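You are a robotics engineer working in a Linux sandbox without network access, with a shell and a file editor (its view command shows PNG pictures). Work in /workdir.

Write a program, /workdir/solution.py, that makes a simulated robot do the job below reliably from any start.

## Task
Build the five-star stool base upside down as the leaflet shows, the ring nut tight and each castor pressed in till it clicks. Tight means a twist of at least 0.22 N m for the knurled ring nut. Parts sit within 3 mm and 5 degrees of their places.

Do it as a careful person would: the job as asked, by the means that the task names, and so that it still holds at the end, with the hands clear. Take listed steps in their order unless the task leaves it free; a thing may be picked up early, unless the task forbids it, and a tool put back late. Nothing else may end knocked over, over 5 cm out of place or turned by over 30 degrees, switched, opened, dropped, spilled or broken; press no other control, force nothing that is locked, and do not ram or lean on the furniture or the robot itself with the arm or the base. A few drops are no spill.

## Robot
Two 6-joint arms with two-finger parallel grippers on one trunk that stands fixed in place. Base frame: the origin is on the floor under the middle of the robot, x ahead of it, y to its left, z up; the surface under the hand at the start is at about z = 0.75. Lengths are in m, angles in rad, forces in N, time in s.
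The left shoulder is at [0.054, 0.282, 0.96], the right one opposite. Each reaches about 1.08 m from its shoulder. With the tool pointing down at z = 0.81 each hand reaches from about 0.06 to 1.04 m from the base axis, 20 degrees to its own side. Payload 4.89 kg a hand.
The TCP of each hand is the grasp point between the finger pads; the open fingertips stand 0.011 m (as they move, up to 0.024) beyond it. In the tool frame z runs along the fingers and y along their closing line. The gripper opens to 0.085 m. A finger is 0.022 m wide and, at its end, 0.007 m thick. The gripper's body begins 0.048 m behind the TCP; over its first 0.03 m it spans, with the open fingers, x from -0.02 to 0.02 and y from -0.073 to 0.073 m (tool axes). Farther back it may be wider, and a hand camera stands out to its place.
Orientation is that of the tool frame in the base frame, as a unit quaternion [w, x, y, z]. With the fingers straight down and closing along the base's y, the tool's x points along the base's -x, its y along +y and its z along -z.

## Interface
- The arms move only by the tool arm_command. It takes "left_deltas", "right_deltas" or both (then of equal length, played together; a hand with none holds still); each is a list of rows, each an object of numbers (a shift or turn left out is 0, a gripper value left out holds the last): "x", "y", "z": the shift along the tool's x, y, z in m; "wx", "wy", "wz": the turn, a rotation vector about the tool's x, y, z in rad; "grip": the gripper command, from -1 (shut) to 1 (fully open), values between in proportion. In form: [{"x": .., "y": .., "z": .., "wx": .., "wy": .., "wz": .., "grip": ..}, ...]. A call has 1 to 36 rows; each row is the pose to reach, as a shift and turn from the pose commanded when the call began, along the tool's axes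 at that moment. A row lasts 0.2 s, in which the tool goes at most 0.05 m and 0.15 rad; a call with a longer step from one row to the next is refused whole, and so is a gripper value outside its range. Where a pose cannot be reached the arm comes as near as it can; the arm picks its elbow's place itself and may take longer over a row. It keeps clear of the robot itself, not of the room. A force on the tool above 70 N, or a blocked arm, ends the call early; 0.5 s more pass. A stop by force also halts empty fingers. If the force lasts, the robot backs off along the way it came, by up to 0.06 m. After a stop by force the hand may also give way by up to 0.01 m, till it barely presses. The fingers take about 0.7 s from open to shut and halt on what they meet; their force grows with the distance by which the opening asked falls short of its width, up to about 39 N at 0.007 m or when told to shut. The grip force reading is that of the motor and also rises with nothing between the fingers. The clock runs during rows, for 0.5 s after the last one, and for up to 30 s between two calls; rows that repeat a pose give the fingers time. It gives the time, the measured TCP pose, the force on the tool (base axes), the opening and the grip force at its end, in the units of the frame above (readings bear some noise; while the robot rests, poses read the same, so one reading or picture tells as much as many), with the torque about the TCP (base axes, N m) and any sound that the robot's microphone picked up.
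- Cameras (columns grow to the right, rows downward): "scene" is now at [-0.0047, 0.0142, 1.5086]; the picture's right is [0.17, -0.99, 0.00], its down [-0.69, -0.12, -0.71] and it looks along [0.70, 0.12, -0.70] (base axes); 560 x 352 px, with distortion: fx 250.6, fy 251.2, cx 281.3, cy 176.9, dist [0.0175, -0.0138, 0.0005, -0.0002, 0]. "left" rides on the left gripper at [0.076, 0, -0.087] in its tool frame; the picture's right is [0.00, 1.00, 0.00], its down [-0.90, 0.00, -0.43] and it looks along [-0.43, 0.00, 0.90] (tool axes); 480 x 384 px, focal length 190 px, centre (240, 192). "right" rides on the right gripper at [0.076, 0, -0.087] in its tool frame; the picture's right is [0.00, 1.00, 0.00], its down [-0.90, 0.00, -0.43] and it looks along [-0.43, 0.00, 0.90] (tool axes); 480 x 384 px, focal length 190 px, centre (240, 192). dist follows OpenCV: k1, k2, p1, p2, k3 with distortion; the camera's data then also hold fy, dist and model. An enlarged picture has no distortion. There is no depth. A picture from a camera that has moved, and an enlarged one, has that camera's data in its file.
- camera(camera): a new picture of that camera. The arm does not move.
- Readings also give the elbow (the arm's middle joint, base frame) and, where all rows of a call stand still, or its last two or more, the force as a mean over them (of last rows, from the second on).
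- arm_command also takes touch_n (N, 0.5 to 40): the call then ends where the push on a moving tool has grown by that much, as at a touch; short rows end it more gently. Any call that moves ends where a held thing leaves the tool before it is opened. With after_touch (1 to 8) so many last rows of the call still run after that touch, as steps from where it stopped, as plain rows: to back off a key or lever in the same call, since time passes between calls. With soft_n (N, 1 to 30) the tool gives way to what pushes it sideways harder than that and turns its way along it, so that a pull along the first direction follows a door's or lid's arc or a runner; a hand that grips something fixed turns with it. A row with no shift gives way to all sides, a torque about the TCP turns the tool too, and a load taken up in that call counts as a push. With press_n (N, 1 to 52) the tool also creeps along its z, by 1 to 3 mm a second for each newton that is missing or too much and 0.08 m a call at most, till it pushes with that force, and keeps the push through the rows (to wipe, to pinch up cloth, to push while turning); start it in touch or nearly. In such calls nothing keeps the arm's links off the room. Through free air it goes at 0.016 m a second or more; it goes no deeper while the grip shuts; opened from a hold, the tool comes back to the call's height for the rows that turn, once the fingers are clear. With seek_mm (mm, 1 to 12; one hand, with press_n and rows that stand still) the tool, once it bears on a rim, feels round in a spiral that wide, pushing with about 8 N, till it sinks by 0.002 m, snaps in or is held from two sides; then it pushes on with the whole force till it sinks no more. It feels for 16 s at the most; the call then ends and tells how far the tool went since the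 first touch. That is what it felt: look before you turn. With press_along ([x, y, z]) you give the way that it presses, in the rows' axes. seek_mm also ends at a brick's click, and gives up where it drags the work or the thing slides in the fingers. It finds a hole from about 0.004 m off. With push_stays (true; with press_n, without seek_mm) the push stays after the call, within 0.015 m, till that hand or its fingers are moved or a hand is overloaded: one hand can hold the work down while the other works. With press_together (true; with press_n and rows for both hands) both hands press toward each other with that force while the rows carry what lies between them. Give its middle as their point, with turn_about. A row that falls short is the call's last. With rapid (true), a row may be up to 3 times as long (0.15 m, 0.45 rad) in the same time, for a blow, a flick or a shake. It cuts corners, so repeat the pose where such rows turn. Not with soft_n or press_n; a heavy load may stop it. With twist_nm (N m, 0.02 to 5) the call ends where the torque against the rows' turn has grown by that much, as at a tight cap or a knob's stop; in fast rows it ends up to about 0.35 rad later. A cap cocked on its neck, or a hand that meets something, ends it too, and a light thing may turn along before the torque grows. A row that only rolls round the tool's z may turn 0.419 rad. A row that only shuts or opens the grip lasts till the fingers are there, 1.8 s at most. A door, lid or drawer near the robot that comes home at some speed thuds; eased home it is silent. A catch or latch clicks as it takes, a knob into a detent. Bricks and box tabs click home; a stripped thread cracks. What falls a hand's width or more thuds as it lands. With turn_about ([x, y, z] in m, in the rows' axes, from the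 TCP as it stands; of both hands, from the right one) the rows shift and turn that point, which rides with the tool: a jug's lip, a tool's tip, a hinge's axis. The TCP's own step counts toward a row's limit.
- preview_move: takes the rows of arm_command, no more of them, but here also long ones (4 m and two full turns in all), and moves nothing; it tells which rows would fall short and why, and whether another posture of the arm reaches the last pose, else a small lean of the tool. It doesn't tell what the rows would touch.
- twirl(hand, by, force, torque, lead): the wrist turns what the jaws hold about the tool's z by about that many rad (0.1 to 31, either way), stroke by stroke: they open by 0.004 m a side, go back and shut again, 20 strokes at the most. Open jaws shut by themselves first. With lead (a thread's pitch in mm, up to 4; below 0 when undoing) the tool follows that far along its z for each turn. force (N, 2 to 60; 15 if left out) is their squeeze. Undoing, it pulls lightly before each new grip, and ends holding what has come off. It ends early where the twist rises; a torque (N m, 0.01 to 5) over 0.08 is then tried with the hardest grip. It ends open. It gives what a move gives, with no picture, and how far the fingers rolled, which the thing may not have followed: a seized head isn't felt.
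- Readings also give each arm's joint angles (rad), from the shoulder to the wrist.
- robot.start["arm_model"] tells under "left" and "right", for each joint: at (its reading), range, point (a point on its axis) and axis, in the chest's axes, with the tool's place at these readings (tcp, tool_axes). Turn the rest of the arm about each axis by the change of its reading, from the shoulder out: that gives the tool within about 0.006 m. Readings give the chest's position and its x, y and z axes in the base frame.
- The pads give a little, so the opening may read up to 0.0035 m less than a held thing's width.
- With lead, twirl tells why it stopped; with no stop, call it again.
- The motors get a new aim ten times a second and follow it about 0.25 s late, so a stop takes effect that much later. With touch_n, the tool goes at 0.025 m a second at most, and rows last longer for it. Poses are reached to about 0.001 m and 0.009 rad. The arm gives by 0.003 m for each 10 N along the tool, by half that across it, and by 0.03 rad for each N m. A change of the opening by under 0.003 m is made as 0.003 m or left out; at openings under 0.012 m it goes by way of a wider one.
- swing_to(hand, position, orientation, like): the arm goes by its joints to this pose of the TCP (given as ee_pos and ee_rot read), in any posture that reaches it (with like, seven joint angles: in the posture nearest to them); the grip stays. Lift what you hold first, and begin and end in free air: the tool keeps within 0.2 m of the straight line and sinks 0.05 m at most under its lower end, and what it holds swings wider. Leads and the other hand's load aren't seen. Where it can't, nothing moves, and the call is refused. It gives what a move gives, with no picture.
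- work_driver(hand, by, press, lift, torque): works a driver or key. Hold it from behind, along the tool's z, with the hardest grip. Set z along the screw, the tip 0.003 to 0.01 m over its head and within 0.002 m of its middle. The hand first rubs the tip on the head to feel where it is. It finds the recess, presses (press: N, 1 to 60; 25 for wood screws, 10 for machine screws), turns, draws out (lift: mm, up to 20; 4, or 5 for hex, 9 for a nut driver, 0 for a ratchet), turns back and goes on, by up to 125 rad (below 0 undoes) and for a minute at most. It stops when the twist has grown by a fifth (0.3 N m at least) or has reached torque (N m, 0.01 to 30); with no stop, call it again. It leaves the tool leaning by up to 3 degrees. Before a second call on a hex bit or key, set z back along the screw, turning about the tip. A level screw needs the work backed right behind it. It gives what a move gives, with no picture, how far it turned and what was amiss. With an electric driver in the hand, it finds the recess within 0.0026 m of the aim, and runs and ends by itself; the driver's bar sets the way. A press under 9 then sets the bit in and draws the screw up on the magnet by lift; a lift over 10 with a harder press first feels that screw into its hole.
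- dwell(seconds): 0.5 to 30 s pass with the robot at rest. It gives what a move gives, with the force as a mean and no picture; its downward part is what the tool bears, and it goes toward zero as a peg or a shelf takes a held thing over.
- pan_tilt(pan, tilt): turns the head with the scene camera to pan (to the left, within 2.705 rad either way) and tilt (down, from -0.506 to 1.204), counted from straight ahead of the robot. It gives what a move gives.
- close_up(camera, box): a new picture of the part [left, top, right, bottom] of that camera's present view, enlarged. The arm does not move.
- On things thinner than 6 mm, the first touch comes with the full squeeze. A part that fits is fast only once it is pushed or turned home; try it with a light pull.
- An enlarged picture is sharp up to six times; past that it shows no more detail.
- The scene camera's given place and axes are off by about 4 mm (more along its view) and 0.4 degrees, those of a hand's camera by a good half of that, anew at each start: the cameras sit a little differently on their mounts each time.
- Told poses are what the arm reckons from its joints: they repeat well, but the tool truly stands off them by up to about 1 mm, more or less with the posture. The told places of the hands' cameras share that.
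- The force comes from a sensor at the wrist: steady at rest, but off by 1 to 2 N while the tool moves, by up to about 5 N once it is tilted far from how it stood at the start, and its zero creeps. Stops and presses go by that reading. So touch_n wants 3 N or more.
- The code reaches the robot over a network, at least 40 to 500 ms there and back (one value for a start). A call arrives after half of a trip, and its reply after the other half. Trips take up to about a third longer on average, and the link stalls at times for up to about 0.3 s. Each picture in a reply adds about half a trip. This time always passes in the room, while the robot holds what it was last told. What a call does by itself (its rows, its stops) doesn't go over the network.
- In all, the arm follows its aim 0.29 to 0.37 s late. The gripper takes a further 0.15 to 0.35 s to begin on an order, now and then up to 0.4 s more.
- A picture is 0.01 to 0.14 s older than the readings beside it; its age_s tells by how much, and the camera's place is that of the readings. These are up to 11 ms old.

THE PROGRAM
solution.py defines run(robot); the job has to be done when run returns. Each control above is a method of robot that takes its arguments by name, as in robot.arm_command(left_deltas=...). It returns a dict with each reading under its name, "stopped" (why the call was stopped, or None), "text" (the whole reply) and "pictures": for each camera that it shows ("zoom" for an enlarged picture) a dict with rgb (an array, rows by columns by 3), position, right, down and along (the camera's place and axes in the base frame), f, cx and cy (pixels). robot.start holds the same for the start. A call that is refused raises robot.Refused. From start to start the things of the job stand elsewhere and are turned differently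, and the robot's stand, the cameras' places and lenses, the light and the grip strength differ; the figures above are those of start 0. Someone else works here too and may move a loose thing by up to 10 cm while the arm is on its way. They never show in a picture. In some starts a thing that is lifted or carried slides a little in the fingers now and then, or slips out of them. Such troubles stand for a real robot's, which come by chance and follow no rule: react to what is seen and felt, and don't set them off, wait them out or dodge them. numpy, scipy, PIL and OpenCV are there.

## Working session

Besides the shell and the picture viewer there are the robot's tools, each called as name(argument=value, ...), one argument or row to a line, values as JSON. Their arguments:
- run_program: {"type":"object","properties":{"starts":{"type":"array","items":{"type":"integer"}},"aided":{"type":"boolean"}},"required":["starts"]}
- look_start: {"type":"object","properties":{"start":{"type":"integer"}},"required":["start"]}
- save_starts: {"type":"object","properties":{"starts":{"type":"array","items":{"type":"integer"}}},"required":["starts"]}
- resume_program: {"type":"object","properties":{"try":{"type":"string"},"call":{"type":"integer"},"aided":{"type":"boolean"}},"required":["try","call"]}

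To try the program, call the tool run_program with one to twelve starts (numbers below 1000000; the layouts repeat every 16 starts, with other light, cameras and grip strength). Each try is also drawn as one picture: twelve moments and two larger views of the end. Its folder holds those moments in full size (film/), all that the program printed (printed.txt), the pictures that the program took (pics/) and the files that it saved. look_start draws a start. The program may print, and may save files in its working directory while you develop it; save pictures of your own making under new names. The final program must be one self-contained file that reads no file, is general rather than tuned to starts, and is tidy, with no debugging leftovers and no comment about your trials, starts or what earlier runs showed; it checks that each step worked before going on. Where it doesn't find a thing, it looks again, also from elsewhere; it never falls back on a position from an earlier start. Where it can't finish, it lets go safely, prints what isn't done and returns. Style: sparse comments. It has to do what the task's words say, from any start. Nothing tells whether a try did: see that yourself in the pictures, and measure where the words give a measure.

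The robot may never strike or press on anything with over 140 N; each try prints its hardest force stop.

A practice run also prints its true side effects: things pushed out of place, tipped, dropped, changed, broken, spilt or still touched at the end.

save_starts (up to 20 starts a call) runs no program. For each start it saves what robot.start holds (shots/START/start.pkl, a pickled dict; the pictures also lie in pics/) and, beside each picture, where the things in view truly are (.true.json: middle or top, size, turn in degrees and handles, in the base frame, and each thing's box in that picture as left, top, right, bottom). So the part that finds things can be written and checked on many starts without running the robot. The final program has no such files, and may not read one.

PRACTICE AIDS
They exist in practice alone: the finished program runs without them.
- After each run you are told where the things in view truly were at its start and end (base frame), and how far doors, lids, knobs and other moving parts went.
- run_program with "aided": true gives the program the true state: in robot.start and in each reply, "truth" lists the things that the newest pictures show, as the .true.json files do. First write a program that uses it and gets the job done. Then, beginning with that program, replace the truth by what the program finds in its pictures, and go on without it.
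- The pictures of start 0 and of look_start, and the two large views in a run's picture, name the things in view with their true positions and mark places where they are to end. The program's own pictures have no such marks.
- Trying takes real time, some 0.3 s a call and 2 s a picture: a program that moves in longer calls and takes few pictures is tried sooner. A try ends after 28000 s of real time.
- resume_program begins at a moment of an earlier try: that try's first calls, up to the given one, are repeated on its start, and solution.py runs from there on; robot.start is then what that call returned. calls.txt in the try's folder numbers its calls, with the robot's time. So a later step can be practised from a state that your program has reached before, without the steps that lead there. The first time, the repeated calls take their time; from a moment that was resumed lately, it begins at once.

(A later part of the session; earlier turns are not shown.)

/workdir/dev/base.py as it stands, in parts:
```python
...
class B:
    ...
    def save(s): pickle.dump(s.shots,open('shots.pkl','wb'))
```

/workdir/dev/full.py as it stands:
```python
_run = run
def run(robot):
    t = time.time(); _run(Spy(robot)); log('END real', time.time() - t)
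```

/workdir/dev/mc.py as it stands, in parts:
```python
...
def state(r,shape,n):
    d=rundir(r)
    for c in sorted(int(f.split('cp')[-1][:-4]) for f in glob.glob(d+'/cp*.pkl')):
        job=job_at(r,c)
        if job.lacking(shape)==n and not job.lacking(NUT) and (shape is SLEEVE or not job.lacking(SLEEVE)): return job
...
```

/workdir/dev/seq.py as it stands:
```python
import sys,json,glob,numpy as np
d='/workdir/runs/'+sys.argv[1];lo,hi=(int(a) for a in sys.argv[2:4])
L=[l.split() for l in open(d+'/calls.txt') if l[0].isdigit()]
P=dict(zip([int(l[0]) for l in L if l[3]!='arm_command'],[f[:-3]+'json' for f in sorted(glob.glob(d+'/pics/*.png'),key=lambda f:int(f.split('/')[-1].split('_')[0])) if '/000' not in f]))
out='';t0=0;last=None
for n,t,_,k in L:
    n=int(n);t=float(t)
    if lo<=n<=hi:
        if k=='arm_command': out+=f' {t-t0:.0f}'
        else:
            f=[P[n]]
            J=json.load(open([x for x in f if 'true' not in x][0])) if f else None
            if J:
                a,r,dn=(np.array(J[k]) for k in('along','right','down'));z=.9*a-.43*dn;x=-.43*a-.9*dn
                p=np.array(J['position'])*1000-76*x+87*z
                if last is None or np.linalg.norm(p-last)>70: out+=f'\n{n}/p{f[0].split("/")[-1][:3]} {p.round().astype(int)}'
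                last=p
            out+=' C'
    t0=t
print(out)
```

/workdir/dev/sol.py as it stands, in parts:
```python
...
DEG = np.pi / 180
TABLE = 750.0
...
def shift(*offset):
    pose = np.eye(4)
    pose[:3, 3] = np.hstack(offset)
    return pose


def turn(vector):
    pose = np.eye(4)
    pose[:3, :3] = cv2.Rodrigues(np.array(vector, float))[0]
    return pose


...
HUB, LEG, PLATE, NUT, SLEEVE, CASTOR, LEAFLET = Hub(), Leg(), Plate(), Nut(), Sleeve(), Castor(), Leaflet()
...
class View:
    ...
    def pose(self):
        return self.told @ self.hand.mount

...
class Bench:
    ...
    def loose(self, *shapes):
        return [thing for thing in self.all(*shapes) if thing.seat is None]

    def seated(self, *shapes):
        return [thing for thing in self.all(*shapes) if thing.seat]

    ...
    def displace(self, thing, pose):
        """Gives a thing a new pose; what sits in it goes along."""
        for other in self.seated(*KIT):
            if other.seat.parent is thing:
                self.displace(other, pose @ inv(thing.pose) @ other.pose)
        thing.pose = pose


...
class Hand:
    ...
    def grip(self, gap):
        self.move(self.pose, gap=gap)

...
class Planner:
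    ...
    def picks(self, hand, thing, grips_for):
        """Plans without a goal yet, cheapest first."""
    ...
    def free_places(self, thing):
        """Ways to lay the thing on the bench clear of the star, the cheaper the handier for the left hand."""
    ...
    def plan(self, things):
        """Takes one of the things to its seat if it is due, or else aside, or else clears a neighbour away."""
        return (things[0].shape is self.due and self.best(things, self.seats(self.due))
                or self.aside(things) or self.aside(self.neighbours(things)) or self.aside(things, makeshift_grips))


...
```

```bash
cd /workdir; sed -n 1088,1401p solution.py
```

```text
# ---------------------------------------------------------------- grips and their choice

Grip = namedtuple('Grip', 'pose width cost')
Plan = namedtuple('Plan', 'cost hand thing grip opening seat goal')


def pinch(contact, attitude, width, depth, cost=0.0, aside=0.0):
    """A grip, in the part's frame, whose fingertips reach that deep past the point of contact."""
    return Grip(shift(contact) @ attitude @ shift(aside, 0, depth - fingertip(width)), width, cost)


def tilted(degrees):
    return DOWN @ turn(Y * degrees * DEG)


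def rim_grips(width, height, floor, cost=0.0):
    return [pinch(Z * height, spin @ tilted(tilt), width,
                  (height - floor - 11 * abs(np.sin(tilt * DEG))) / np.cos(tilt * DEG), cost + abs(tilt) / 20)
            for spin in spins(15) for tilt in (0, -10, 10, -20, 20, -30, 30, -40, 40)]


def leg_grips():
    """Grips from above, shallow ones for a leg that has fallen over, and lengthwise on the boss of a crowded one."""
    for x, tilt, flip in product((105, 88, 125), (0, -15, 15, -30, 30), spins(180)):
        half, height, cost = LEG.half_width(x), LEG.height(x), abs(x - 105) / 30 + abs(tilt) / 20
        yield pinch((x, 0, 19), tilted(tilt) @ flip, 28.3, 11, cost)
        for roll, y, z, width in (-84, half, height / 2, height), (84, -half, height / 2, height), (180, 0, 0, 28.3):
            yield pinch((x, y, z), turn(X * roll * DEG) @ tilted(tilt) @ flip, width, 5.5, cost)
    for tilt, yaw, flip in product((0, -15, 15), (90, 70, 110), spins(180)):
        attitude = turn(Z * yaw * DEG) @ tilted(tilt) @ flip
        yield pinch((193, 0, 30), attitude, 30.5, 3 - abs(tilt) / 7, 5 + (abs(tilt) + abs(yaw - 90)) / 15)


def sleeve_grips():
    """Grips end to end, on the tube of a sleeve that stands on its head, and on the flange."""
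    for spin, side in product(spins(10), (-1, 1)):
        yield pinch(Z * 11.75, spin @ turn(X * side * 90 * DEG), 23.5, 1, 2)
    for spin, tilt in product(spins(15), range(-170, 181, 10)):
        if abs(tilt) > 130:
            yield pinch(Z * 9, spin @ tilted(tilt), 16, 4)
        elif abs(tilt) > 25:
            yield from (pinch(Z * 21.75, spin @ tilted(tilt), 23, 3.5, aside=aside) for aside in (0, -2, 2))
        else:
            yield pinch(Z * 21.75, spin @ tilted(tilt), 23, 5)


def keeps_off(grip, points):
    return min(Gripper(grip.width + play).distance(grip.pose, points).min() for play in (0, 18)) > 2


def stem_grips():
    """Grips for a castor whose wheels have rolled out of reach."""
    grips = [pinch(Z * 5.5, spin @ tilted(tilt), 10.8, 6, 6) for spin in spins(15) for tilt in range(90, 271, 15)]
    return [grip for grip in grips if keeps_off(grip, CASTOR.hull[CASTOR.hull[:, 2] > 18])]


def tread_grips():
    """Grips across the wheels' rims, for a castor that lies on its side."""
    stem = np.vstack([ring(9.2 if z > 18 else 5.5, z)[:, :3] for z in range(0, 43, 3)])
    for face, bearing, tilt, depth, flip in product((-1, 1), range(-180, 180, 20), (0, 15, 30, 42, 52),
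                                                    (12, 2), spins(180)):
        skew = min(abs(bearing), 180 - abs(bearing))
        if skew <= 60:
            attitude = turn(Y * bearing * DEG) @ turn(X * face * 90 * DEG) @ turn(Z * face * 90 * DEG)
            closing = attitude[:3, 1] * -np.sign(attitude[2, 1].round(3))
            hood, other = 29.3 * np.cos(max(8 - skew, 0) * DEG), max(29.3 * np.cos((8 + skew) * DEG), 25)
            grip = pinch(CASTOR.middle + closing * (hood - other) / 2, attitude @ tilted(tilt) @ flip,
                         hood + other, depth, 1.5 + skew / 60 + (12 - depth) / 20)
            if keeps_off(grip, stem):
                yield grip


PRESS_GRIP = pinch(Z * 58, DOWN, 49, 15)
FORKS = [pinch((x, 0, 24), tilted(tilt) @ turn(Z * np.pi), 2 * LEG.half_width(x) + 4.5, 9)
         for x in (160, 145) for tilt in (25, 32, 40)]
GRIPS = {
    HUB: rim_grips(44.8, 54, 41),
    LEG: [*leg_grips()],
    PLATE: rim_grips(55.4, 12, 5.5),
    NUT: rim_grips(56.5, 10, 3) + rim_grips(56.5, 10, 5.5, 1.0),
    SLEEVE: [*sleeve_grips()],
    CASTOR: [PRESS_GRIP, *tread_grips(), *stem_grips(),
             *(pinch(CASTOR.middle, spin @ tilted(tilt), 49, 13, 1 + side)
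               for side, spin in enumerate(spins(180)) for tilt in range(-162, 163, 9))],
}


def proper_grips(thing):
    return GRIPS[thing.shape]


def makeshift_grips(thing):
    """Grips from any side, however askew, for a part that lies where no proper grip gets at it."""
    shape = thing.shape
    points = np.vstack([shape.edges, *shape.blunt])[:, :3] - shape.middle
    for spin, tilt, aside, depth in product(spins(10), range(-54, 55, 9), (0, -5, 5), (2, 7, 12)):
        attitude = inv(attitude_of(thing.pose)) @ spin @ tilted(tilt)
        between = points @ attitude[:3, :3]
        between = between[(np.abs(between[:, 0] - aside) < 11) & (between[:, 2] < depth - 1)]
        if len(between):
            a, b = between[between[:, 1].argmin()], between[between[:, 1].argmax()]
            width, stagger = b[1] - a[1], norm((b - a)[::2])
            if 2 * stagger < width < 75:
                cost = 6 * stagger / width + (width + norm((a + b)[::2])) / 10 + (abs(aside) + 12 - depth) / 5
                contact = shape.middle + attitude[:3, 1] * (a + b)[1] / 2
                grip = pinch(contact, attitude, round(width), depth, cost, aside)
                if Gripper(width + 6).distance(grip.pose, shape.hull).min() > 0:
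                    yield grip


def squared_up(thing):
    """The thing's pose; a round one's is turned about its axis till its y axis is level."""
    z = thing.pose[:3, 2]
    if not thing.shape.round or norm(z[:2]) < 0.05:
        return thing.pose
    y = unit(np.cross(Z, z))
    return frame(np.cross(y, z), y, z, thing.pose[:3, 3])


def blind(hand, shape, grip):
    """Whether the hand's camera could not line the held part up with its seat."""
    eye = apply(grip.pose, hand.camera[:3, 3])
    if shape is LEG:
        return eye[0] > grip.pose[0, 3] or grip.pose[0, 3] > 150
    if shape is SLEEVE:
        return not 28 * DEG < np.arccos(unit(eye)[2]) < 50 * DEG
    return shape is CASTOR and CASTOR.hides(ring(11.5, -4)[:, :3], eye).mean() > 0.4


class Planner:
    def __init__(self, bench, hands):
        self.bench, self.hands = bench, hands
        self.site = self.due = None

    def clearance(self, hand, poses, gap, skip=()):
        balls = Gripper(gap).balls
        return np.minimum(self.bench.room(apply(poses, balls[:, :3]), skip, balls[:, 3]).min(axis=1),
                          self.bench.room(hand.posture(poses).links, skip, 68.0).min(axis=1))

    def strain(self, hand, poses, rise=50):
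        """How awkward these poses are for the arm; infinite where it can't work in them."""
        low, high = hand.posture(poses), hand.posture(shift(Z * rise) @ poses)
        slack, tilt = np.minimum(low.slack, high.slack), np.pi - tilt_of(poses)
        cost = (tilt / 0.7) ** 2 + np.maximum(1 - slack / 40, 0) + np.maximum(np.abs(low.roll) - 2.4, 0) * 2
        front, right, *_ = self.bench.insets(low.links)
        # What stands beside the bench is unknown, so the links stay over the bench or before it.
        clear = np.all((right > 48) | (front < -46), axis=1)
        return np.where(clear & (slack > 8) & (np.abs(low.roll) < 2.95) & (tilt < 56 * DEG), cost, np.inf)

    def eased(self, hand, tool, pivot):
        """The pose, leant about the pivot as far as it takes to suit the arm."""
        tools = shift(pivot) @ np.array(leans(*range(4, 50, 4))) @ shift(-pivot) @ tool
        return require(list(tools[np.isfinite(self.strain(hand, tools, 20))]), 'a place is out of reach')[0]

    def effort(self, hand, poses, width, skip):
        """The cost of opening and shutting round that width at each pose, and the opening to use."""
        cost, opening = self.strain(hand, poses), np.zeros(len(poses))
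        able = np.isfinite(cost)
        if able.any():
            shut, narrow, wide = (self.clearance(hand, poses[able], width + play, skip) for play in (0, 8, 18))
            roomy = wide > np.minimum(shut, 4)
            room = np.minimum(shut, narrow)
            cost[able] += np.where(room > 1, 3 / np.maximum(room, 1), np.inf) + 0.5 * ~roomy
            opening[able] = width + np.where(roomy, 18, 8)
        return cost, opening

    def picks(self, hand, thing, grips_for):
        """Plans without a goal yet, cheapest first."""
        thing.pose = squared_up(thing)
        grips = list(grips_for(thing))
        poses = thing.pose @ np.reshape([grip.pose for grip in grips], (-1, 4, 4))
        slant = np.abs(poses[:, 2, 1])
        keep = np.flatnonzero(slant < (0.2 if thing.shape.round else 0.45))
        plans = []
        for width in {grips[k].width for k in keep}:
            alike = [k for k in keep if grips[k].width == width]
            cost, opening = self.effort(hand, poses[alike], width, [thing])
            cost += 2 * slant[alike] + np.maximum(-poses[alike, 2, 0], 0) + hand.parked
            for tool in self.bench.failures(thing):
                cost += 3 + 3 * np.all(np.abs((poses[alike] * tool)[:, :3, 1:3].sum(axis=1)) > 0.93, axis=1)
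            cost += 0.1 * np.abs(hand.posture(poses[alike]).roll - hand.posture(hand.pose[None]).roll)
            plans += [Plan(c + grips[k].cost, hand, thing, grips[k], o, None, None)
                      for k, c, o in zip(alike, cost, opening) if np.isfinite(c)]
        return sorted(plans, key=lambda plan: plan.cost)

    def best(self, things, goals, grips_for=proper_grips):
        """The cheapest plan for one of the things and one of the goals, each a cost, a seat and a pose."""
        best = Plan(np.inf, *[None] * 6)
        picks = [pick for hand, thing in product(self.hands, things)
                 if goals for pick in self.picks(hand, thing, grips_for)]
        costs = np.array([cost for cost, _, _ in goals])
        poses = np.array([shift(Z * 10 * bool(seat)) @ pose for _, seat, pose in goals])
        for pick in sorted(picks, key=lambda plan: plan.cost):
            if pick.cost >= best.cost:
                break
            if goals[0][1] and blind(pick.hand, pick.thing.shape, pick.grip):
                continue
            hand, tools = pick.hand, poses @ pick.grip.pose
            roll = hand.posture(tools).roll - hand.posture((pick.thing.pose @ pick.grip.pose)[None]).roll
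            across = -hand.side * poses[:, 1, 3] * (goals[0][1] is not None)
            base = pick.cost + costs + 0.1 * np.abs(roll) + (across - across.min()) / 250
            least = base + self.strain(hand, tools)
            hopeful = [k for k in np.argsort(least)[:24] if least[k] < best.cost - 0.3]
            if hopeful:
                cost = base[hopeful] + self.effort(hand, tools[hopeful], pick.grip.width, [pick.thing])[0]
                if cost.min() < best.cost:
                    _, seat, goal = goals[hopeful[cost.argmin()]]
                    best = pick._replace(cost=cost.min(), seat=seat, goal=goal)
        return best if best.hand else None

    def fork(self, hand):
        """A leg on the hand's side of the star that it can hold, with the grip and the opening."""
        legs = sorted(self.bench.seated(LEG), key=lambda leg: -hand.side * leg.middle[1])
        for leg, grip in product(legs[:2], FORKS):
            (cost,), (opening,) = self.effort(hand, (leg.pose @ grip.pose)[None], grip.width, [leg])
            if cost < 3:
                return leg, grip, opening

    def choose_site(self):
        """A place for the star, clear of the boards, where the left hand reaches every leg and socket."""
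        hub, boards = self.bench.all(HUB)[0], self.bench.all(LEG_BOARD, CASTOR_BOARD)
        between = np.mean([board.pose[:3, 3] for board in boards], axis=0)
        front = min(board.hull[:, 0].min() for board in boards)
        sites = [shift(between[0] + x, between[1] + y, TABLE) @ spin
                 for x in range(-80, 1, 10) for y in range(-40, 61, 20) for spin in spins(4, 72)]

        def cost(site):
            legs = site @ np.array(spins(72))
            tools = np.vstack([legs @ GRIPS[LEG][0].pose, legs @ shift(193, 0, 20) @ PRESS_GRIP.pose])
            sockets = apply(legs, (193, 0, 4))
            room = min(board.shape.distance(board.pose, sockets).min() for board in boards)
            return (self.strain(self.hands[0], tools).max() + max(60 - room, 0) / 15
                    + max(front - sockets[:, 0].min(), 0) / 20 + norm(site[:3, 3] - hub.pose[:3, 3]) / 1000)

        self.site = min(sites, key=cost)

    def from_star(self, points):
        """How far the points are from where the whole star stands or is to stand."""
        site = next((hub.pose for hub in self.bench.seated(HUB)), self.site)
        points = points * (1, 1, 0) + Z * (TABLE + 10)
        return joined(HUB.distance(site, points) - 15, *(LEG.distance(site @ spin, points) for spin in spins(72)))

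    def in_the_way(self):
        """Loose parts that lie where the star is to stand; legs only once the others are gone."""
        things = [thing for thing in self.bench.loose(*KIT)
                  if thing.shape is not HUB and self.from_star(thing.hull).min() < 22]
        return [thing for thing in things if thing.shape is not LEG] or things

    def seats(self, shape):
        """The goals that are open to a part of that shape."""
        if shape is HUB:
            return [(0, None, self.site @ spin) for spin in spins(72)]
        return [(0, seat, seat.parent.pose @ seat.place @ spin)
                for seat in self.bench.open_seats(shape) for spin in spins(360 if shape is LEG else 15)]

    def free_places(self, thing):
        """Ways to lay the thing on the bench clear of the star, the cheaper the handier for the left hand."""
        shape, left, taken = thing.shape, self.hands[0], [thing.middle]

        def room(points):
            points = points * (1, 1, 0) + Z * TABLE
            gaps = [other.shape.distance(other.pose, points + Z * z)
                    for other in self.bench.things for z in (4, 25) if other is not thing]
            return joined(self.from_star(points), *gaps)

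        spots = self.site[:3, 3] + disc(320, 20)
        spots = spots[spots[:, 0] > self.site[0, 3] - 150 + shape.radius]
        margins = room(spots) - min(shape.radius, 35)
        costs = 30 / np.maximum(margins, 1) + norm(spots - left.base, axis=1) / 400
        for k in np.argsort(costs):
            if margins[k] > 24 and all(norm(spots[k] - other) > 60 for other in taken):
                taken.append(spots[k])
                for (rest, cost), spin in product(shape.landings, spins(15)):
                    pose = spin @ rest @ shift(-shape.middle)
                    pose = shift(spots[k] - Z * shape.bottom(pose)) @ pose
                    if shape is LEG:
                        upright = shift(spots[k]) @ spin @ shift(-LEG.middle * X)
                        cost += self.strain(left, (upright @ GRIPS[LEG][0].pose)[None])[0]
                    if cost < np.inf and (shape.radius < 35 or room(apply(pose, shape.hull)).min() > 23):
                        yield costs[k] + cost + 2 * unit(spots[k] - left.base) @ pose[:3, 2], None, pose

    def onward(self, castor, poses):
        """For each pose of the castor, the cost of taking it from there to a seat."""
        costs = np.full(len(poses), 16.0)
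        seats = np.array([shift(Z * 10) @ pose for _, _, pose in self.seats(CASTOR)[::2]])
        for hand, grip in product(self.hands, GRIPS[CASTOR]):
            if grip.pose[2, 2] < -0.55 and not blind(hand, CASTOR, grip):
                tools = poses @ grip.pose
                cost = grip.cost + self.effort(hand, seats @ grip.pose, grip.width, [castor])[0].min()
                able = (np.abs(tools[:, 2, 1]) < 0.2) & (cost + self.strain(hand, tools) < costs - 0.5)
                costs[able] = np.minimum(costs[able], cost + self.effort(hand, tools[able], grip.width, [castor])[0])
        return costs

    def aside(self, things, grips_for=proper_grips):
        """A plan that lays one of the things on a free place."""
        for thing in sorted(things, key=lambda thing: len(self.bench.failures(thing))):
            goals = list(self.free_places(thing))
            if goals and thing.shape is self.due is CASTOR:
                later = self.onward(thing, np.array([pose for _, _, pose in goals]))
                goals = [(cost + more, None, pose) for (cost, _, pose), more in zip(goals, later - later.min())]
            if plan := self.best([thing], goals, grips_for):
                return plan

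    def neighbours(self, things):
        def nearness(other):
            return min(norm(other.middle - thing.middle) for thing in things)

        return sorted((other for other in self.bench.loose(*KIT) if 0 < nearness(other) < 100), key=nearness)

    def plan(self, things):
        """Takes one of the things to its seat if it is due, or else aside, or else clears a neighbour away."""
        return (things[0].shape is self.due and self.best(things, self.seats(self.due))
                or self.aside(things) or self.aside(self.neighbours(things)) or self.aside(things, makeshift_grips))
```

```bash
cd /workdir; python3 dev/seq.py 065_start162 398 470 | cut -c1-200; python3 - <<'EOF'
import glob,json
from PIL import Image,ImageDraw
fs=[f for f in sorted(glob.glob('runs/065_start162/pics/*.png')) if 445<=int(f.split('/')[-1][:3])<=500]
fs=fs[:6]
W=Image.new('RGB',(480*3,384*2))
for k,f in enumerate(fs):
    im=Image.open(f).convert('RGB').resize((480,384));ImageDraw.Draw(im).text((4,4),f[-12:],fill='yellow');W.paste(im,(480*(k%3),384*(k//3)))
W.save('pics/a.png')
EOF
grep -n "^class Gripper" -A36 solution.py; grep -n "def room" -A22 solution.py | head -30; grep -n "^def fingertip" -A5 solution.py
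```

```text
 1 1 1 1
402/p449 [558   5 855] C 6
404/p451 [ 781  101 1016] C C C 6 4 4 3
411/p458 [ 737  131 1129] C 4
413/p460 [ 777  541 1149] C C C C C 4 3
420/p468 [ 778  -71 1152] C C C C C 6 4 4
428/p476 [ 781  104 1014] C C C 5
432/p480 [ 736  131 1128] C 4
434/p482 [ 669  541 1198] C C C C C 4 3
441/p489 [ 670  -82 1196] C C C C C 5 4 4
449/p498 [ 783  104 1014] C C C 5
453/p502 [ 736  131 1127] C 4
455/p504 [ 645  470 1209] C C C C C 4 3
462/p511 [ 645 -151 1208] C C C C C 5 4 4
470/p519 [ 783  104 1014] C
949:class Gripper(Shape):
950-    middle, radius = np.array([0, 0, -25.0]), 90.0
951-    BODY = [(0, 0, -120, 44), (0, 0, -175, 48), (-42, 0, -103, 24), (82, 0, -101, 23), (52, 0, -110, 18)]
952-
953-    def __init__(self, gap):
954-        self.side, self.tip = gap / 2, fingertip(gap)
955-        finger = [(x, out, back, 0) for x in (-11, -4, 4, 11) for out, back in
956-                  [(0, 0), (7, 0), (14, 7), (5, 12), (14, 18), (5, 26), (14, 32)]]
957-        finger += [(x, out, back, 7) for x in (-10, 10) for out, back in [(12, 48), (26, 57), (28, 80)]]
958-        balls = [(x, s * (self.side + out), self.tip - back, r) for x, out, back, r in finger for s in (-1, 1)]
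959-        self.balls = np.array(balls + [(0, y, -70, 24) for y in (-25, 25)] + self.BODY)
960-
961-    def solid(self, x, y, z):
962-        out, back = np.abs(y) - self.side, self.tip - z
963-        return joined(common(np.abs(x) - 11.5, slab(out, 0, 15), slab(back, 0, 50)),
964-                      common(np.abs(x) - 19, out - 36, 36 - back, self.side * (34 - back) / 60 - out),
965-                      common(np.abs(x) - 30, np.abs(y) - 45, z + 48))
966-
967-
968-class Hand:
969-    def __init__(self, robot, name, side):
970-        self.robot, self.name, self.side = robot, name, side
971-        self.base = np.array([60, 420 * side, 960])
972-        self.mount, self.cast = np.eye(4), None
973-        self.calibrated = self.parked = False
974-        self.load = self.hold = self.source = None
975-        self.read(robot.start)
976-        self.lens = robot.start['pictures'][name]
977-        self.camera = inv(self.pose) @ camera_pose(self.lens)
978-
979-    def read(self, reply):
980-        w, x, y, z = reply[self.name + '_ee_rot']
981-        self.pose = frame(*Rotation.from_quat([x, y, z, w]).as_matrix().T,
982-                          1000 * np.array(reply[self.name + '_ee_pos']))
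983-        self.gap = 1000 * reply[self.name + '_finger_gap']
984-        self.force = np.array(reply[self.name + '_contact_force'])
985-        self.torque = np.array(reply[self.name + '_wrist_torque'])
780:    def room(self, points, skip=(), radii=0.0):
781-        """The distance from each point to the nearest thing, reckoned up to 40 mm."""
782-        room = np.minimum(points[..., 2] - TABLE, 40 + radii)
783-        for thing in self.things:
784-            if thing not in skip:
785-                offsets = points - thing.middle
786-                near = np.einsum('...i,...i', offsets, offsets) < (1.2 * thing.shape.radius + 40 + radii) ** 2
787-                if near.any():
788-                    room[near] = np.minimum(room[near], thing.shape.distance(thing.pose, points[near]))
789-        return room - radii
790-
791-    def cells(self, shape, views, effort):
792-        """Patches of the bench where the colours allow the part, each with its best view."""
793-        grid = np.meshgrid(*(np.arange(*span, shape.grain) for span in self.AREA), 0.0)
794-        places = np.stack(grid, axis=-1).reshape(-1, 3)
795-        if shape is LEAFLET:
796-            places = places[self.insets(places)[0] > 420]
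797-        places[:, 2] = self.floor(places) - shape.bottom(shape.rests[0] @ shift(-shape.middle))
798-        known = self.all(LEAFLET, *KIT) if effort < 2 else self.all(LEAFLET)
799-        choice = np.argmax([view.merit(places, shape) for view in views], axis=0)
800-        for k, view in enumerate(views):
801-            mine = places[(choice == k) & (view.inset(places) > 8)]
802-            if len(mine):
--
1347:        def room(points):
1348-            points = points * (1, 1, 0) + Z * TABLE
1349-            gaps = [other.shape.distance(other.pose, points + Z * z)
1350-                    for other in self.bench.things for z in (4, 25) if other is not thing]
1351-            return joined(self.from_star(points), *gaps)
1352-
944:def fingertip(gap):
945-    """How far the fingertips stand beyond the TCP."""
946-    return np.sqrt(57.15 ** 2 - (gap / 2 - 5.9) ** 2) - 32.85
947-
948-
949-class Gripper(Shape):
```

View /workdir/pics/a.png

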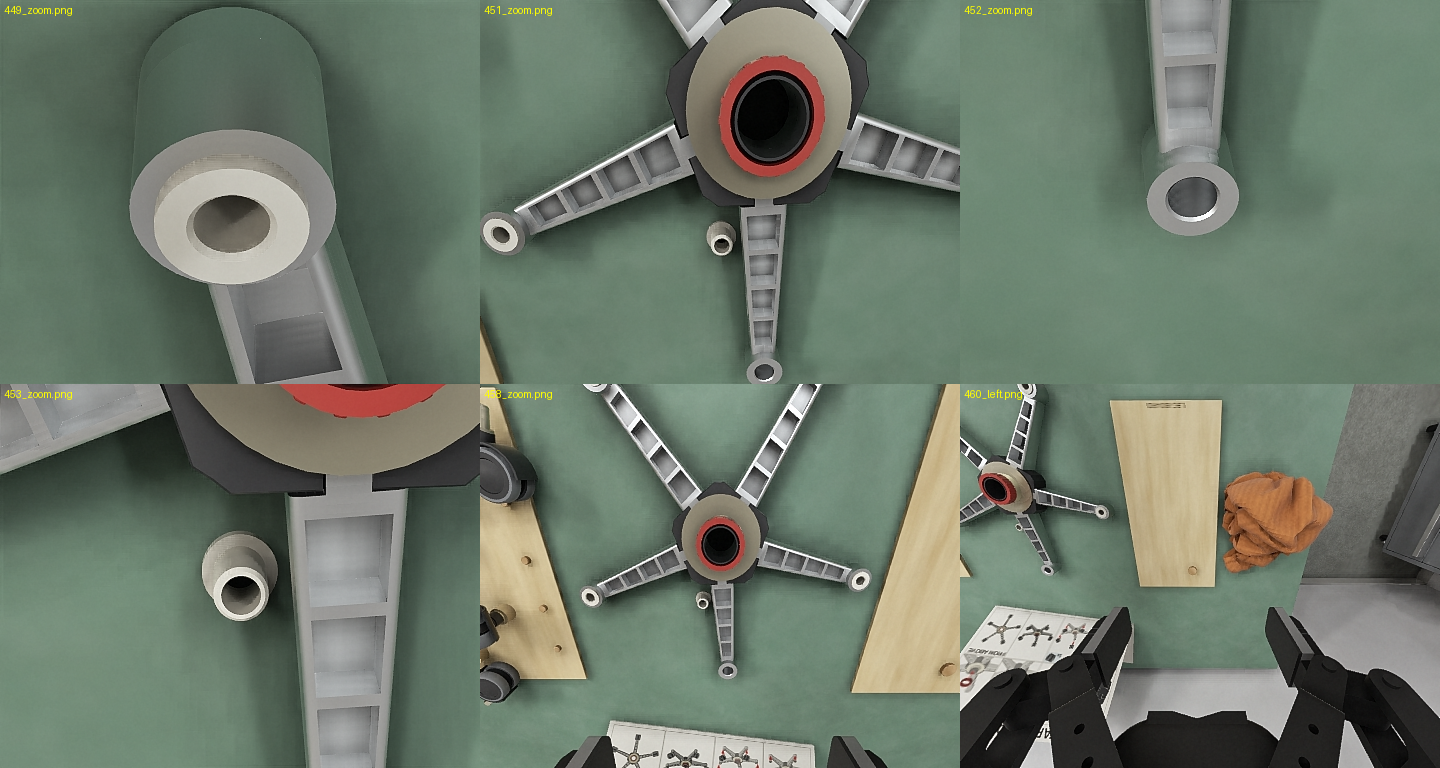

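```bash
cd /workdir/dev; cat cp.py; cat mc2.py | head -70; sed -n 705,779p ../solution.py
```

```text
from rec import *
import sol
def job_at(r,call):
    d=rundir(r);s=int(d.split('start')[-1])
    k=max(c for c in (int(f.split('cp')[-1][:-4]) for f in glob.glob(d+'/cp*.pkl')) if c<=call)
    state=pickle.load(open(f'{d}/cp{k}.pkl','rb'))
    job=Job(types.SimpleNamespace(start=pickle.load(open(f'/workdir/shots/{s%16}/start.pkl','rb'))));T=job.bench.things
    for n,p,s,extra in state['things']: T.append(Thing(SH[n],p));vars(T[-1]).update(extra)
    for t,(n,p,s,_) in zip(T,state['things']): t.seat=s and Seat(None if s[0] is None else T[s[0]],next((p for p in SEATS[t.shape][1] if np.allclose(p,s[1])),s[1]))
    for h,s,q in zip(job.hands,state['hands'],state['poses']):
        h.mount,h.cast,h.calibrated,h.camera=s[:4];h.pose,h.parked=q
    job.planner.site=state['site']
    return job
def pic_view(r,n,hand):
    f=glob.glob(rundir(r)+f'/pics/{n:03d}_*.png')[0];J=json.load(open(f[:-3]+'json'))
    v=View(dict(J,rgb=np.array(Image.open(f).convert('RGB'))),hand)
    v.screens=[(Gripper(OPEN),v.told@inv(hand.camera))]
    return v
def wides(r): return [(int(f.split('/')[-1][:3]),f.split('_')[-1][:-4]) for f,J in index(r) if 'zoom' not in f and '/000' not in f]
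from mc import *
def skewed(thing):
    shape=thing.shape;points=np.vstack([shape.edges,*shape.blunt])[:,:3]
    for angle,g in product((-12,12,-24,24,-36,36),GRIPS[shape]):
        pose=about(shape.middle,thing.pose[2,:3]*angle*DEG)@g.pose
        x,y,z=apply(inv(pose),points).T
        y=y[(np.abs(x)<12)&(z<fingertip(g.width))]
        if len(y) and np.ptp(y)<75: yield Grip(pose@shift(0,(y.min()+y.max())/2,fingertip(g.width)-fingertip(np.ptp(y))),round(np.ptp(y)),g.cost+abs(angle)/8)
def unified(thing):
    shape=thing.shape;points=np.vstack([shape.edges,*shape.blunt])[:,:3]-shape.middle
    for spin,tilt,aside,depth in product(spins(10),range(-54,55,9),(0,-5,5),(2,7,12)):
        attitude=inv(attitude_of(thing.pose))@spin@tilted(tilt)
        L=points@attitude[:3,:3];L=L[(np.abs(L[:,0]-aside)<11)&(L[:,2]<depth-1)]
        a,b=L[L[:,1].argmin()],L[L[:,1].argmax()];x,w,z=b-a
        if w<75 and np.hypot(x,z)<.5*w: yield pinch(shape.middle+attitude[:3,1]*(a[1]+b[1])/2,attitude,round(w),depth,0,aside)
def one(a):
    r,name=a;shape=SH[name];rng=np.random.default_rng(int(r[-3:]));job=state(r,shape,2);B=job.bench;P=job.planner;P.due=shape;out=[]
    hub=B.seated(HUB)[0];p=hub.pose
    B.things=[x for x in B.things if x.seat or x.shape not in KIT]
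    for k in range(200):
        t=drop(job,shape,rng,((540,1040),(-350,p[1,3]+260)));B.things.append(t)
        if can(job,t): out.append([1]*5)
        else:
            c,s,u=(can(job,t,g) for g in (makeshift_grips,skewed,unified));out.append([0,c,s,u,c or s])
        B.things.remove(t)
    return out
if __name__=='__main__':
  for n in 'castor','sleeve':
    A=np.array(sum(mp.Pool(2).map(one,[(f'049_start{s}',n) for s in (109,110,111,112,113,114,115,117,118,119)]),[]),float)
    print(n,len(A),'proper, corner, skewed, unified, both',(1-A.mean(axis=0))*100)
        places = apply(shift(apply(pose, shape.middle)) @ attitude_of(views[0].pose), disc(14, 0.6 * shape.grain))
        slid = track(shape, views, map(attitude_of, turned), places, tries=4)
        match = settle(shape, best_of([match, slid]), views)
    doubt = 0.05 + 0.3 * norm(bend(match.pose[:3, 2], steady.pose[:3, 2]))
    return steady if steady.weight > (1 - doubt) * match.weight else match


def flattened(shape, match, views):
    """The match made level, where the pictures bear that out as well."""
    up = max((match.pose[:3, :3] @ up for up in shape.ups), key=lambda v: v[2])
    middle, attitude = apply(match.pose, shape.middle), turn(bend(up, Z)) @ attitude_of(match.pose)
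    flat = track(shape, views, [attitude], middle + disc(5, 1), LEVEL)
    return flat if flat.weight > 0.9 * match.weight else match


# ---------------------------------------------------------------- what lies on the bench

Seat = namedtuple('Seat', 'parent place')


class Thing:
    def __init__(self, shape, pose):
        self.shape, self.pose = shape, pose
        self.seat, self.home = None, False

    @property
    def middle(self):
        return apply(self.pose, self.shape.middle)

    @property
    def hull(self):
        return apply(self.pose, self.shape.hull)


class Bench:
    """The known things, and the search for those that are missing."""
    AREA = (480, 1160), (-600, 950)

    def __init__(self):
        self.things, self.mishaps = [], []

    def all(self, *shapes):
        return [thing for thing in self.things if thing.shape in shapes]

    def loose(self, *shapes):
        return [thing for thing in self.all(*shapes) if thing.seat is None]

    def seated(self, *shapes):
        return [thing for thing in self.all(*shapes) if thing.seat]

    def open_seats(self, shape):
        holder, places = SEATS[shape]
        return [Seat(parent, place) for parent in self.seated(holder) for place in places
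                if not any(other.seat.parent is parent and other.seat.place is place for other in self.seated(shape))]

    def failures(self, thing):
        """The tool poses at which work on a thing at this place has failed."""
        return [tool for tool in self.mishaps if norm(tool[:3, 3] - thing.middle) < 22 + 0.2 * thing.shape.radius]

    def insets(self, points):
        """How far the points are within the bench's front, right, back and left edges."""
        x, y, _ = np.moveaxis(points - self.all(CASTOR_BOARD)[0].middle, -1, 0)
        return x + 224, y + 393, 420 - x, 1000 - y

    def bare(self, view, known):
        """Where the view shows the bench's top, and none of the known things."""
        rows, columns = np.indices(view.rgb.shape[:2])
        inset = joined(*self.insets(view.ground(np.column_stack([columns.ravel(), rows.ravel()]), TABLE)))
        return (inset.reshape(rows.shape) > 14) & ~np.any([view.silhouette(thing.hull) for thing in known], axis=0)

    def floor(self, points):
        probes = points * (1, 1, 0) + Z * TABLE
        raised = [board.shape.distance(board.pose, probes) < 0 for board in self.all(LEG_BOARD, CASTOR_BOARD)]
        return TABLE + BOARD * np.any(raised, axis=0) + 0 * points[..., 2]
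```

```bash
cd /workdir; sed -n 802,942p solution.py
```

```text
            if len(mine):
                bare = shape not in KIT or self.bare(view, known)
                mine = mine[(view.share(shape, mine, bare) > shape.cover * (0.7 if effort else 1))
                            & (view.share(shape, mine, bare, 5 * shape.radius) < 0.7)]
                mine = mine[~view.screened(mine)] if shape in KIT else mine
            for other in self.all(LEAFLET if shape in KIT else LEG_BOARD):
                mine = mine[other.shape.distance(other.pose, mine) > 1.6 * shape.grain]
            labels = (mine[:, :2] // (16 * shape.grain)) @ (1000, 1)
            for label in np.unique(labels):
                yield view, mine[labels == label]

    def searches(self, shape, views, effort):
        """Views, each with (attitude, places) guesses. More effort takes in tumbled and half hidden parts."""
        rests = shape.tumbles if effort else shape.rests
        heights = [-shape.bottom(rest @ shift(-shape.middle)) + (0, 4, 25)[effort] for rest in rests]
        for view, places in self.cells(shape, views, effort):
            pixels, floor = view.project(places), self.floor(places)[:, None]
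            levels = [view.ground(pixels, floor + height) for height in heights]
            yield view, [(yaw @ rest, raised) for rest, raised in zip(rests, levels) for yaw in shape.yaws]
        for berth in self.berths(shape) if shape in KIT else ():
            poses = [berth @ yaw for yaw in shape.yaws] if shape is CASTOR else [berth]
            yield best_views(views, shape, berth)[0], [(attitude_of(pose), apply(pose, shape.middle) + disc(6, 2))
                                                       for pose in poses]

    def berths(self, shape):
        """The poses in which a seat or a holder can keep the part."""
        holders = [board.pose @ shift(x, y, 12) for board in self.all(CASTOR_BOARD) for x, y, *_ in HOLDERS]
        return [seat.parent.pose @ seat.place for seat in self.open_seats(shape)] + holders * (shape is CASTOR)

    def rested(self, shape, pose, eye):
        """The pose slid along the line of sight to where the part bears on something."""
        steps = np.arange(-70, 50)[:, None] * unit(apply(pose, shape.middle) - eye)
        free = self.room(apply(pose, shape.hull) + steps[:, None]).min(axis=1) > -1
        return shift(min(steps[:-1][free[:-1] & ~free[1:]], key=norm, default=0 * Z)) @ pose

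    def grounded(self, shape, pose, eye):
        """The pose slid along the line of sight down to the bench or board, if it seems to hover just over it."""
        points, ray = apply(pose, shape.edges[:, :3]), apply(pose, shape.middle) - eye
        height = (points[:, 2] - self.floor(points)).min()
        return shift(ray * height / -ray[2]) @ pose if 0 < height < 7 else pose

    def find(self, shape, count, views, effort=0):
        """Adds parts of that shape from the views until there are so many."""
        missing = count - len(self.all(shape))
        if missing < 1:
            return True
        rough = [match for view, guesses in self.searches(shape, views, effort)
                 for match in distinct(shape, propose(shape, view, guesses, 0.5 * shape.grain), 2)]
        reaches = shape.grain * np.array([1.3, 1, 0.8, 0.6, 0.5, 0.4, 0.3, 0.2])
        fine = []
        for pose, *_ in sorted(rough, key=lambda match: -match.score)[:12 + 8 * missing]:
            seen = best_views(views, shape, pose)
            pose = self.rested(shape, pose, seen[0].eye) if effort else pose
            pose, score, _ = fit(shape, pose, seen, NEAR if shape in KIT else LEVEL, reaches)
            thing = Thing(shape, pose)
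            if score > 0.35 and seen[0].share(shape, thing.middle[None]) > 0.6 * shape.cover:
                fine.append((score - 0.05 * len(self.failures(thing)), thing, seen[0]))
        looks = missing + 5
        for score, thing, view in sorted(fine, key=lambda entry: -entry[0]):
            if looks and len(self.all(shape)) < count and self.vacant(thing):
                looks -= 1
                thing.pose, score, _ = self.refine(thing, view)
                if score > (0.6 if shape is SLEEVE or shape not in KIT else 0.7 - 0.04 * effort) and self.vacant(thing):
                    self.things.append(thing)
        return count - len(self.all(shape)) < missing and self.find(shape, count, views, effort)

    def refine(self, thing, view):
        """A closer match of a new find; that of a part is from an enlarged picture."""
        shape = thing.shape
        if shape not in KIT:
            pose, score, _ = best_of(fit(shape, shift(step) @ thing.pose, [view], LEVEL) for step in disc(9, 6))
            ray = pose[:3, 3] - view.eye
            return Match(shift(ray * (TABLE - pose[2, 3]) / ray[2]) @ pose, score)
        view = view.hand.look(around(thing.middle, shape.radius + 20))
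        match = self.match(thing, view, NEAR)
        if shape is CASTOR and match.score < 0.7:
            attitudes = [yaw @ tumble for tumble in shape.tumbles for yaw in shape.yaws]
            match = best_of([match, track(shape, [view], attitudes, thing.middle + disc(15, 2.4), NEAR, 8)])
        # A sleeve is so plain that print or a bevel can pass for one.
        mirage = shape is SLEEVE and match.weight < 45 and view.contrast(SLEEVE, match.pose) < 0.33
        return Match(match.pose) if mirage or match.weight < shape.radius else match

    def match(self, thing, view, spread):
        view.screens[1:] = [(other.shape, other.pose) for other in self.all(*KIT) if other is not thing]
        shape = thing.shape
        if thing is view.hand.load:
            match = pivoted(shape, thing.pose, view.hand.pose, [view])
        else:
            steps = disc(5 if spread is STEADY else 0, 1.6)
            match = best_of(fit(shape, shift(step) @ thing.pose, [view], spread) for step in steps)
            match = settle(shape, match, [view], spread)
            match = flattened(shape, match, [view]) if spread in (FREE, NEAR) else match
            if shape is SLEEVE and not thing.seat:
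                match = match._replace(pose=self.grounded(shape, match.pose, view.eye))
        return match

    def vacant(self, thing):
        """Whether the part keeps out of all others."""
        spacing = min(0.8 * thing.shape.radius, 24)
        return all(np.mean(other.shape.distance(other.pose, thing.hull) < -1) < 0.2
                   and (other.shape is not thing.shape or norm(other.middle - thing.middle) > spacing)
                   for other in self.all(*KIT) if other is not thing)

    def follow_star(self, view):
        """Moves what is built so far to where the view shows it."""
        star, core = self.seated(*KIT), self.seated(PLATE) or self.seated(HUB)
        shape, middle = core[0].shape, core[0].middle
        match = best_of(track(shape, [view], shape.yaws, middle + spot + disc(45, 3), FLAT, 2)
                        for spot in disc(125, 60))
        if match.score < 0.5:
            return False

        def fitness(angle):
            move = shift(apply(match.pose, shape.middle)[:2] - middle[:2], 0) @ about(middle, Z * angle)
            return sum(rank(part.shape, view, attitude_of(move @ part.pose), apply(move, [part.middle]), 3)[0]
                       for part in star), move

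        move = max(map(fitness, np.arange(-36, 36) * DEG), key=lambda entry: entry[0])[1]
        for part in star:
            part.pose = move @ part.pose
        return True

    def displace(self, thing, pose):
        """Gives a thing a new pose; what sits in it goes along."""
        for other in self.seated(*KIT):
            if other.seat.parent is thing:
                self.displace(other, pose @ inv(thing.pose) @ other.pose)
        thing.pose = pose


# ---------------------------------------------------------------- arms

DOWN = np.diag([-1.0, 1, -1, 1])
OPEN = 85.2
FOCUS = np.array([15, 0, 125.0])
Posture = namedtuple('Posture', 'slack roll links')


class Setback(Exception):
    """A step did not work, and may be tried again."""
```

```bash
cd /workdir/dev; cat mc.py; ls -d ../runs/049* ../runs/050* | tr '\n' ' '; ls ../runs/049_start114; cd ..; cat build.py; cp solution.py /tmp/sol_keep.py; python3 build.py dev full.py; cp /tmp/sol_keep.py solution.py; cmp solution.py final_064.py
```

```text
from cp import *
import multiprocessing as mp
sol.log=lambda *a:None
def drop(job,shape,rng,box):
    b=job.bench
    while True:
        m=np.array([rng.uniform(*box[0]),rng.uniform(*box[1]),0])
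        rest=shape.rests[rng.choice([0,1,2,3] if shape is CASTOR else [0,1,1,1,1,-1])]
        pose=turn(Z*rng.uniform(0,7))@rest@shift(-shape.middle)
        pose=shift(m[0],m[1],b.floor(m)-shape.bottom(pose))@pose
        H=apply(pose,shape.edges[:,:3])
        pose=shift(Z*-(H[:,2]-b.floor(H)).min())@pose;H=apply(pose,shape.edges[:,:3])
        if np.ptp(b.floor(H))==0 and b.room(H+Z*2).min()>0.5 and min(map(np.min,b.insets(H)))>5 and all(shape.distance(pose,o.hull).min()>0 for o in b.all(*KIT)):
            return Thing(shape,pose)
def state(r,shape,n):
    d=rundir(r)
    for c in sorted(int(f.split('cp')[-1][:-4]) for f in glob.glob(d+'/cp*.pkl')):
        job=job_at(r,c)
        if job.lacking(shape)==n and not job.lacking(NUT) and (shape is SLEEVE or not job.lacking(SLEEVE)): return job
def can(job,t,g=proper_grips): return any(job.planner.picks(h,t,g) for h in job.hands)
def any_(job,t): return can(job,t) or can(job,t,makeshift_grips)
def one(a):
    r,name=a;shape=SH[name];rng=np.random.default_rng(int(r[-3:]));job=state(r,shape,2);B=job.bench;P=job.planner;P.due=shape;out=[]
    hub=B.seated(HUB)[0];p=hub.pose
    for k in range(60):
        t=drop(job,shape,rng,((540,1040),(-350,p[1,3]+260)));B.things.append(t)
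        ok=can(job,t);g=tu=ok;free=True
        if not ok:
            g=bool(P.aside([t],makeshift_grips))
            keep=B.things;B.things=[x for x in keep if not x.seat];free=any_(job,t);B.things=keep
            keep=B.things;B.things=[x for x in keep if x.seat or x is t or x.shape not in KIT];tu=any_(job,t);B.things=keep
        out.append((ok,g,tu,free,*t.middle[:2],min(o.shape.distance(o.pose,t.hull).min() for o in B.seated(*KIT)),norm((t.middle-hub.middle)[:2]),tilt_of(t.pose)/DEG));B.things.remove(t)
    return out
if __name__=='__main__':
  for name in sys.argv[1:]:
    A=np.array(sum(mp.Pool(2).map(one,[(f'049_start{s}',name) for s in (109,110,111,112,113,114,115,117,118,119)]),[]),float)
    print(name,len(A),'ok, girth, no neighbours, no star',A[:,:4].mean(axis=0))
    np.save(f'/tmp/mc_{name}.npy',A)
    bad=A[A[:,2]==0];print(bad[np.argsort(bad[:,4])][::max(1,len(bad)//28)].round().astype(int).tolist())
../runs/049_start109 ../runs/049_start110 ../runs/049_start111 ../runs/049_start112 ../runs/049_start113 ../runs/049_start114 ../runs/049_start115 ../runs/049_start116 ../runs/049_start117 ../runs/049_start118 ../runs/049_start119 ../runs/049_start120 ../runs/050_start116 ../runs/050_start121 ../runs/050_start122 ../runs/050_start123 ../runs/050_start124 ../runs/050_start125 ../runs/050_start126 ../runs/050_start127 ../runs/050_start128 ../runs/050_start129 ../runs/050_start132 calls.txt
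cp110.pkl
cp127.pkl
cp145.pkl
cp164.pkl
cp186.pkl
cp202.pkl
cp217.pkl
cp286.pkl
cp308.pkl
cp330.pkl
cp347.pkl
cp364.pkl
cp385.pkl
cp409.pkl
cp424.pkl
cp438.pkl
cp454.pkl
cp464.pkl
cp482.pkl
cp495.pkl
cp513.pkl
cp528.pkl
cp82.pkl
cp94.pkl
film
film.png
log.txt
pics
printed.txt
records.pkl
solution.py
truth.pkl
"""build.py [dev SCRIPT [checkpoint.pkl]]  -> solution.py"""
import sys,glob,base64
src=''.join(open(f).read() for f in sorted(glob.glob('/workdir/src/[0-8]*.py')))
if len(sys.argv)>1:
    src+=open('/workdir/dev/hooks.py').read()
    src+='STATE = %r\n'%(base64.b64encode(open(sys.argv[3],'rb').read()) if len(sys.argv)>3 else None)
    src+=open('/workdir/dev/'+sys.argv[2]).read()
else:
    src=''.join(l for l in src.splitlines(True) if not l.rstrip().endswith('# DEV')).rstrip()+'\n'
open('/workdir/solution.py','w').write(src)
compile(src,'solution.py','exec')

import symtable,builtins
top=symtable.symtable(src,'solution.py','exec')
known={s.get_name() for s in top.get_symbols() if s.is_assigned() or s.is_imported() or s.is_namespace()}|set(dir(builtins))
def walk(t):
    for s in t.get_symbols():
        if s.is_global() and s.is_referenced() and s.get_name() not in known and not s.get_name().startswith('__'): print('UNDEFINED',t.get_name(),s.get_name())
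    for c in t.get_children(): walk(c)
walk(top)
```

```bash
cd /workdir/dev; head -c 400 sol.py; ls -la sol.py; cat > t162.py <<'EOF'
from mc import *
import time
job=state('049_start114',SLEEVE,1);B=job.bench;P=job.planner;P.due=SLEEVE
hub=B.seated(HUB)[0]
y=np.arctan2(hub.pose[1,0],hub.pose[0,0])/DEG;d=(4-y+36)%72-36
B.displace(hub,shift(716,130,TABLE)@turn(Z*(y+d)*DEG))
t=B.loose(SLEEVE)[0]
for dx,dy,dz in (0,0,0),(0,1.5,0),(-1.5,0,0),(0,0,-2),(0,0,2):
    t.pose=shift(803+dx,103+dy,773.5+dz)@turn(Y*np.pi)
    print(dx,dy,dz,[[len(P.picks(h,t,g)) for h in job.hands] for g in (proper_grips,makeshift_grips)],len(list(P.free_places(t))),bool(P.plan([t])))
t.pose=shift(803,103,773.5)@turn(Y*np.pi)
for h in job.hands:
    for p in P.picks(h,t,proper_grips)[:10]+P.picks(h,t,makeshift_grips)[:400:10]:
        T=t.pose@p.grip.pose;print(h.name,round(p.cost,1),p.grip.width,T[:3,1].round(2),T[:3,2].round(2))
EOF
python3 t162.py
```

```text
"""Builds the five-star stool base: hub, legs, plate, ring nut, sleeves, castors.

Parts are found and measured by fitting edge models to the hand cameras' pictures.
Lengths are in mm, angles in rad, and poses are 4 x 4 matrices in the base frame.
"""
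from collections import namedtuple
from functools import cached_property, reduce
from itertools import cycle, product

import cv2
import numpy as np-rw-r--r-- 1 agent agent 97017 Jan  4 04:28 sol.py
0 0 0 [[17, 19], [89, 77]] 3648 False
0 1.5 0 [[17, 19], [66, 58]] 3648 False
-1.5 0 0 [[17, 19], [83, 71]] 3648 False
0 0 -2 [[17, 19], [54, 44]] 3648 False
0 0 2 [[17, 19], [131, 114]] 3648 False
left 1.6 16 [1. 0. 0.] [ 0.    0.17 -0.98]
left 1.6 16 [0.97 0.26 0.  ] [-0.04  0.17 -0.98]
left 1.6 16 [-1. -0. -0.] [ 0.  0. -1.]
left 1.6 16 [1. 0. 0.] [ 0. -0. -1.]
left 1.7 16 [0.97 0.26 0.  ] [ 0. -0. -1.]
left 1.7 16 [-0.97 -0.26 -0.  ] [ 0.  0. -1.]
left 1.8 16 [-1. -0. -0.] [ 0.    0.17 -0.98]
left 1.8 16 [1. 0. 0.] [ 0.    0.34 -0.94]
left 1.8 16 [0.97 0.26 0.  ] [-0.09  0.33 -0.94]
left 1.8 16 [-0.97 -0.26 -0.  ] [-0.04  0.17 -0.98]
left 7.0 23 [-1.  0.  0.] [ 0.  0. -1.]
left 8.0 23 [-1.  0.  0.] [ 0.  0. -1.]
left 8.2 23 [ 0.98 -0.17  0.  ] [-0.  0. -1.]
left 8.7 15 [0.94 0.34 0.  ] [-0.11  0.29 -0.95]
left 8.9 15 [0.94 0.34 0.  ] [-0.05  0.15 -0.99]
left 9.1 15 [0.98 0.17 0.  ] [ 0.03 -0.15 -0.99]
left 9.4 15 [0.94 0.34 0.  ] [ 0.05 -0.15 -0.99]
left 9.8 15 [ 0.98 -0.17  0.  ] [ 0.05  0.3  -0.95]
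left 10.4 15 [ 0.98 -0.17  0.  ] [-0.03 -0.15 -0.99]
right 2.7 16 [-1. -0. -0.] [ 0.    0.17 -0.98]
right 2.8 16 [1. 0. 0.] [ 0.    0.17 -0.98]
right 2.9 16 [1. 0. 0.] [ 0.    0.34 -0.94]
right 3.0 16 [0.97 0.26 0.  ] [-0.09  0.33 -0.94]
right 3.0 16 [-1. -0. -0.] [ 0.    0.34 -0.94]
right 3.1 16 [-0.97 -0.26 -0.  ] [-0.04  0.17 -0.98]
right 3.1 16 [0.97 0.26 0.  ] [-0.04  0.17 -0.98]
right 3.1 16 [-0.97 -0.26 -0.  ] [-0.09  0.33 -0.94]
right 3.2 16 [1. 0. 0.] [ 0.    0.5  -0.87]
right 3.2 16 [0.97 0.26 0.  ] [-0.13  0.48 -0.87]
right 8.5 23 [-1.  0.  0.] [ 0.  0. -1.]
right 9.4 15 [0.98 0.17 0.  ] [-0.03  0.15 -0.99]
right 9.7 23 [-0.98  0.17  0.  ] [ 0.  0. -1.]
right 10.0 16 [-0.98 -0.17  0.  ] [-0.08  0.45 -0.89]
right 10.1 15 [0.94 0.34 0.  ] [-0.05  0.15 -0.99]
right 10.5 15 [0.98 0.17 0.  ] [ 0.  0. -1.]
right 11.1 15 [ 0.98 -0.17  0.  ] [ 0.05  0.3  -0.95]
right 11.7 15 [ 1. -0.  0.] [ 0.    0.71 -0.71]
```

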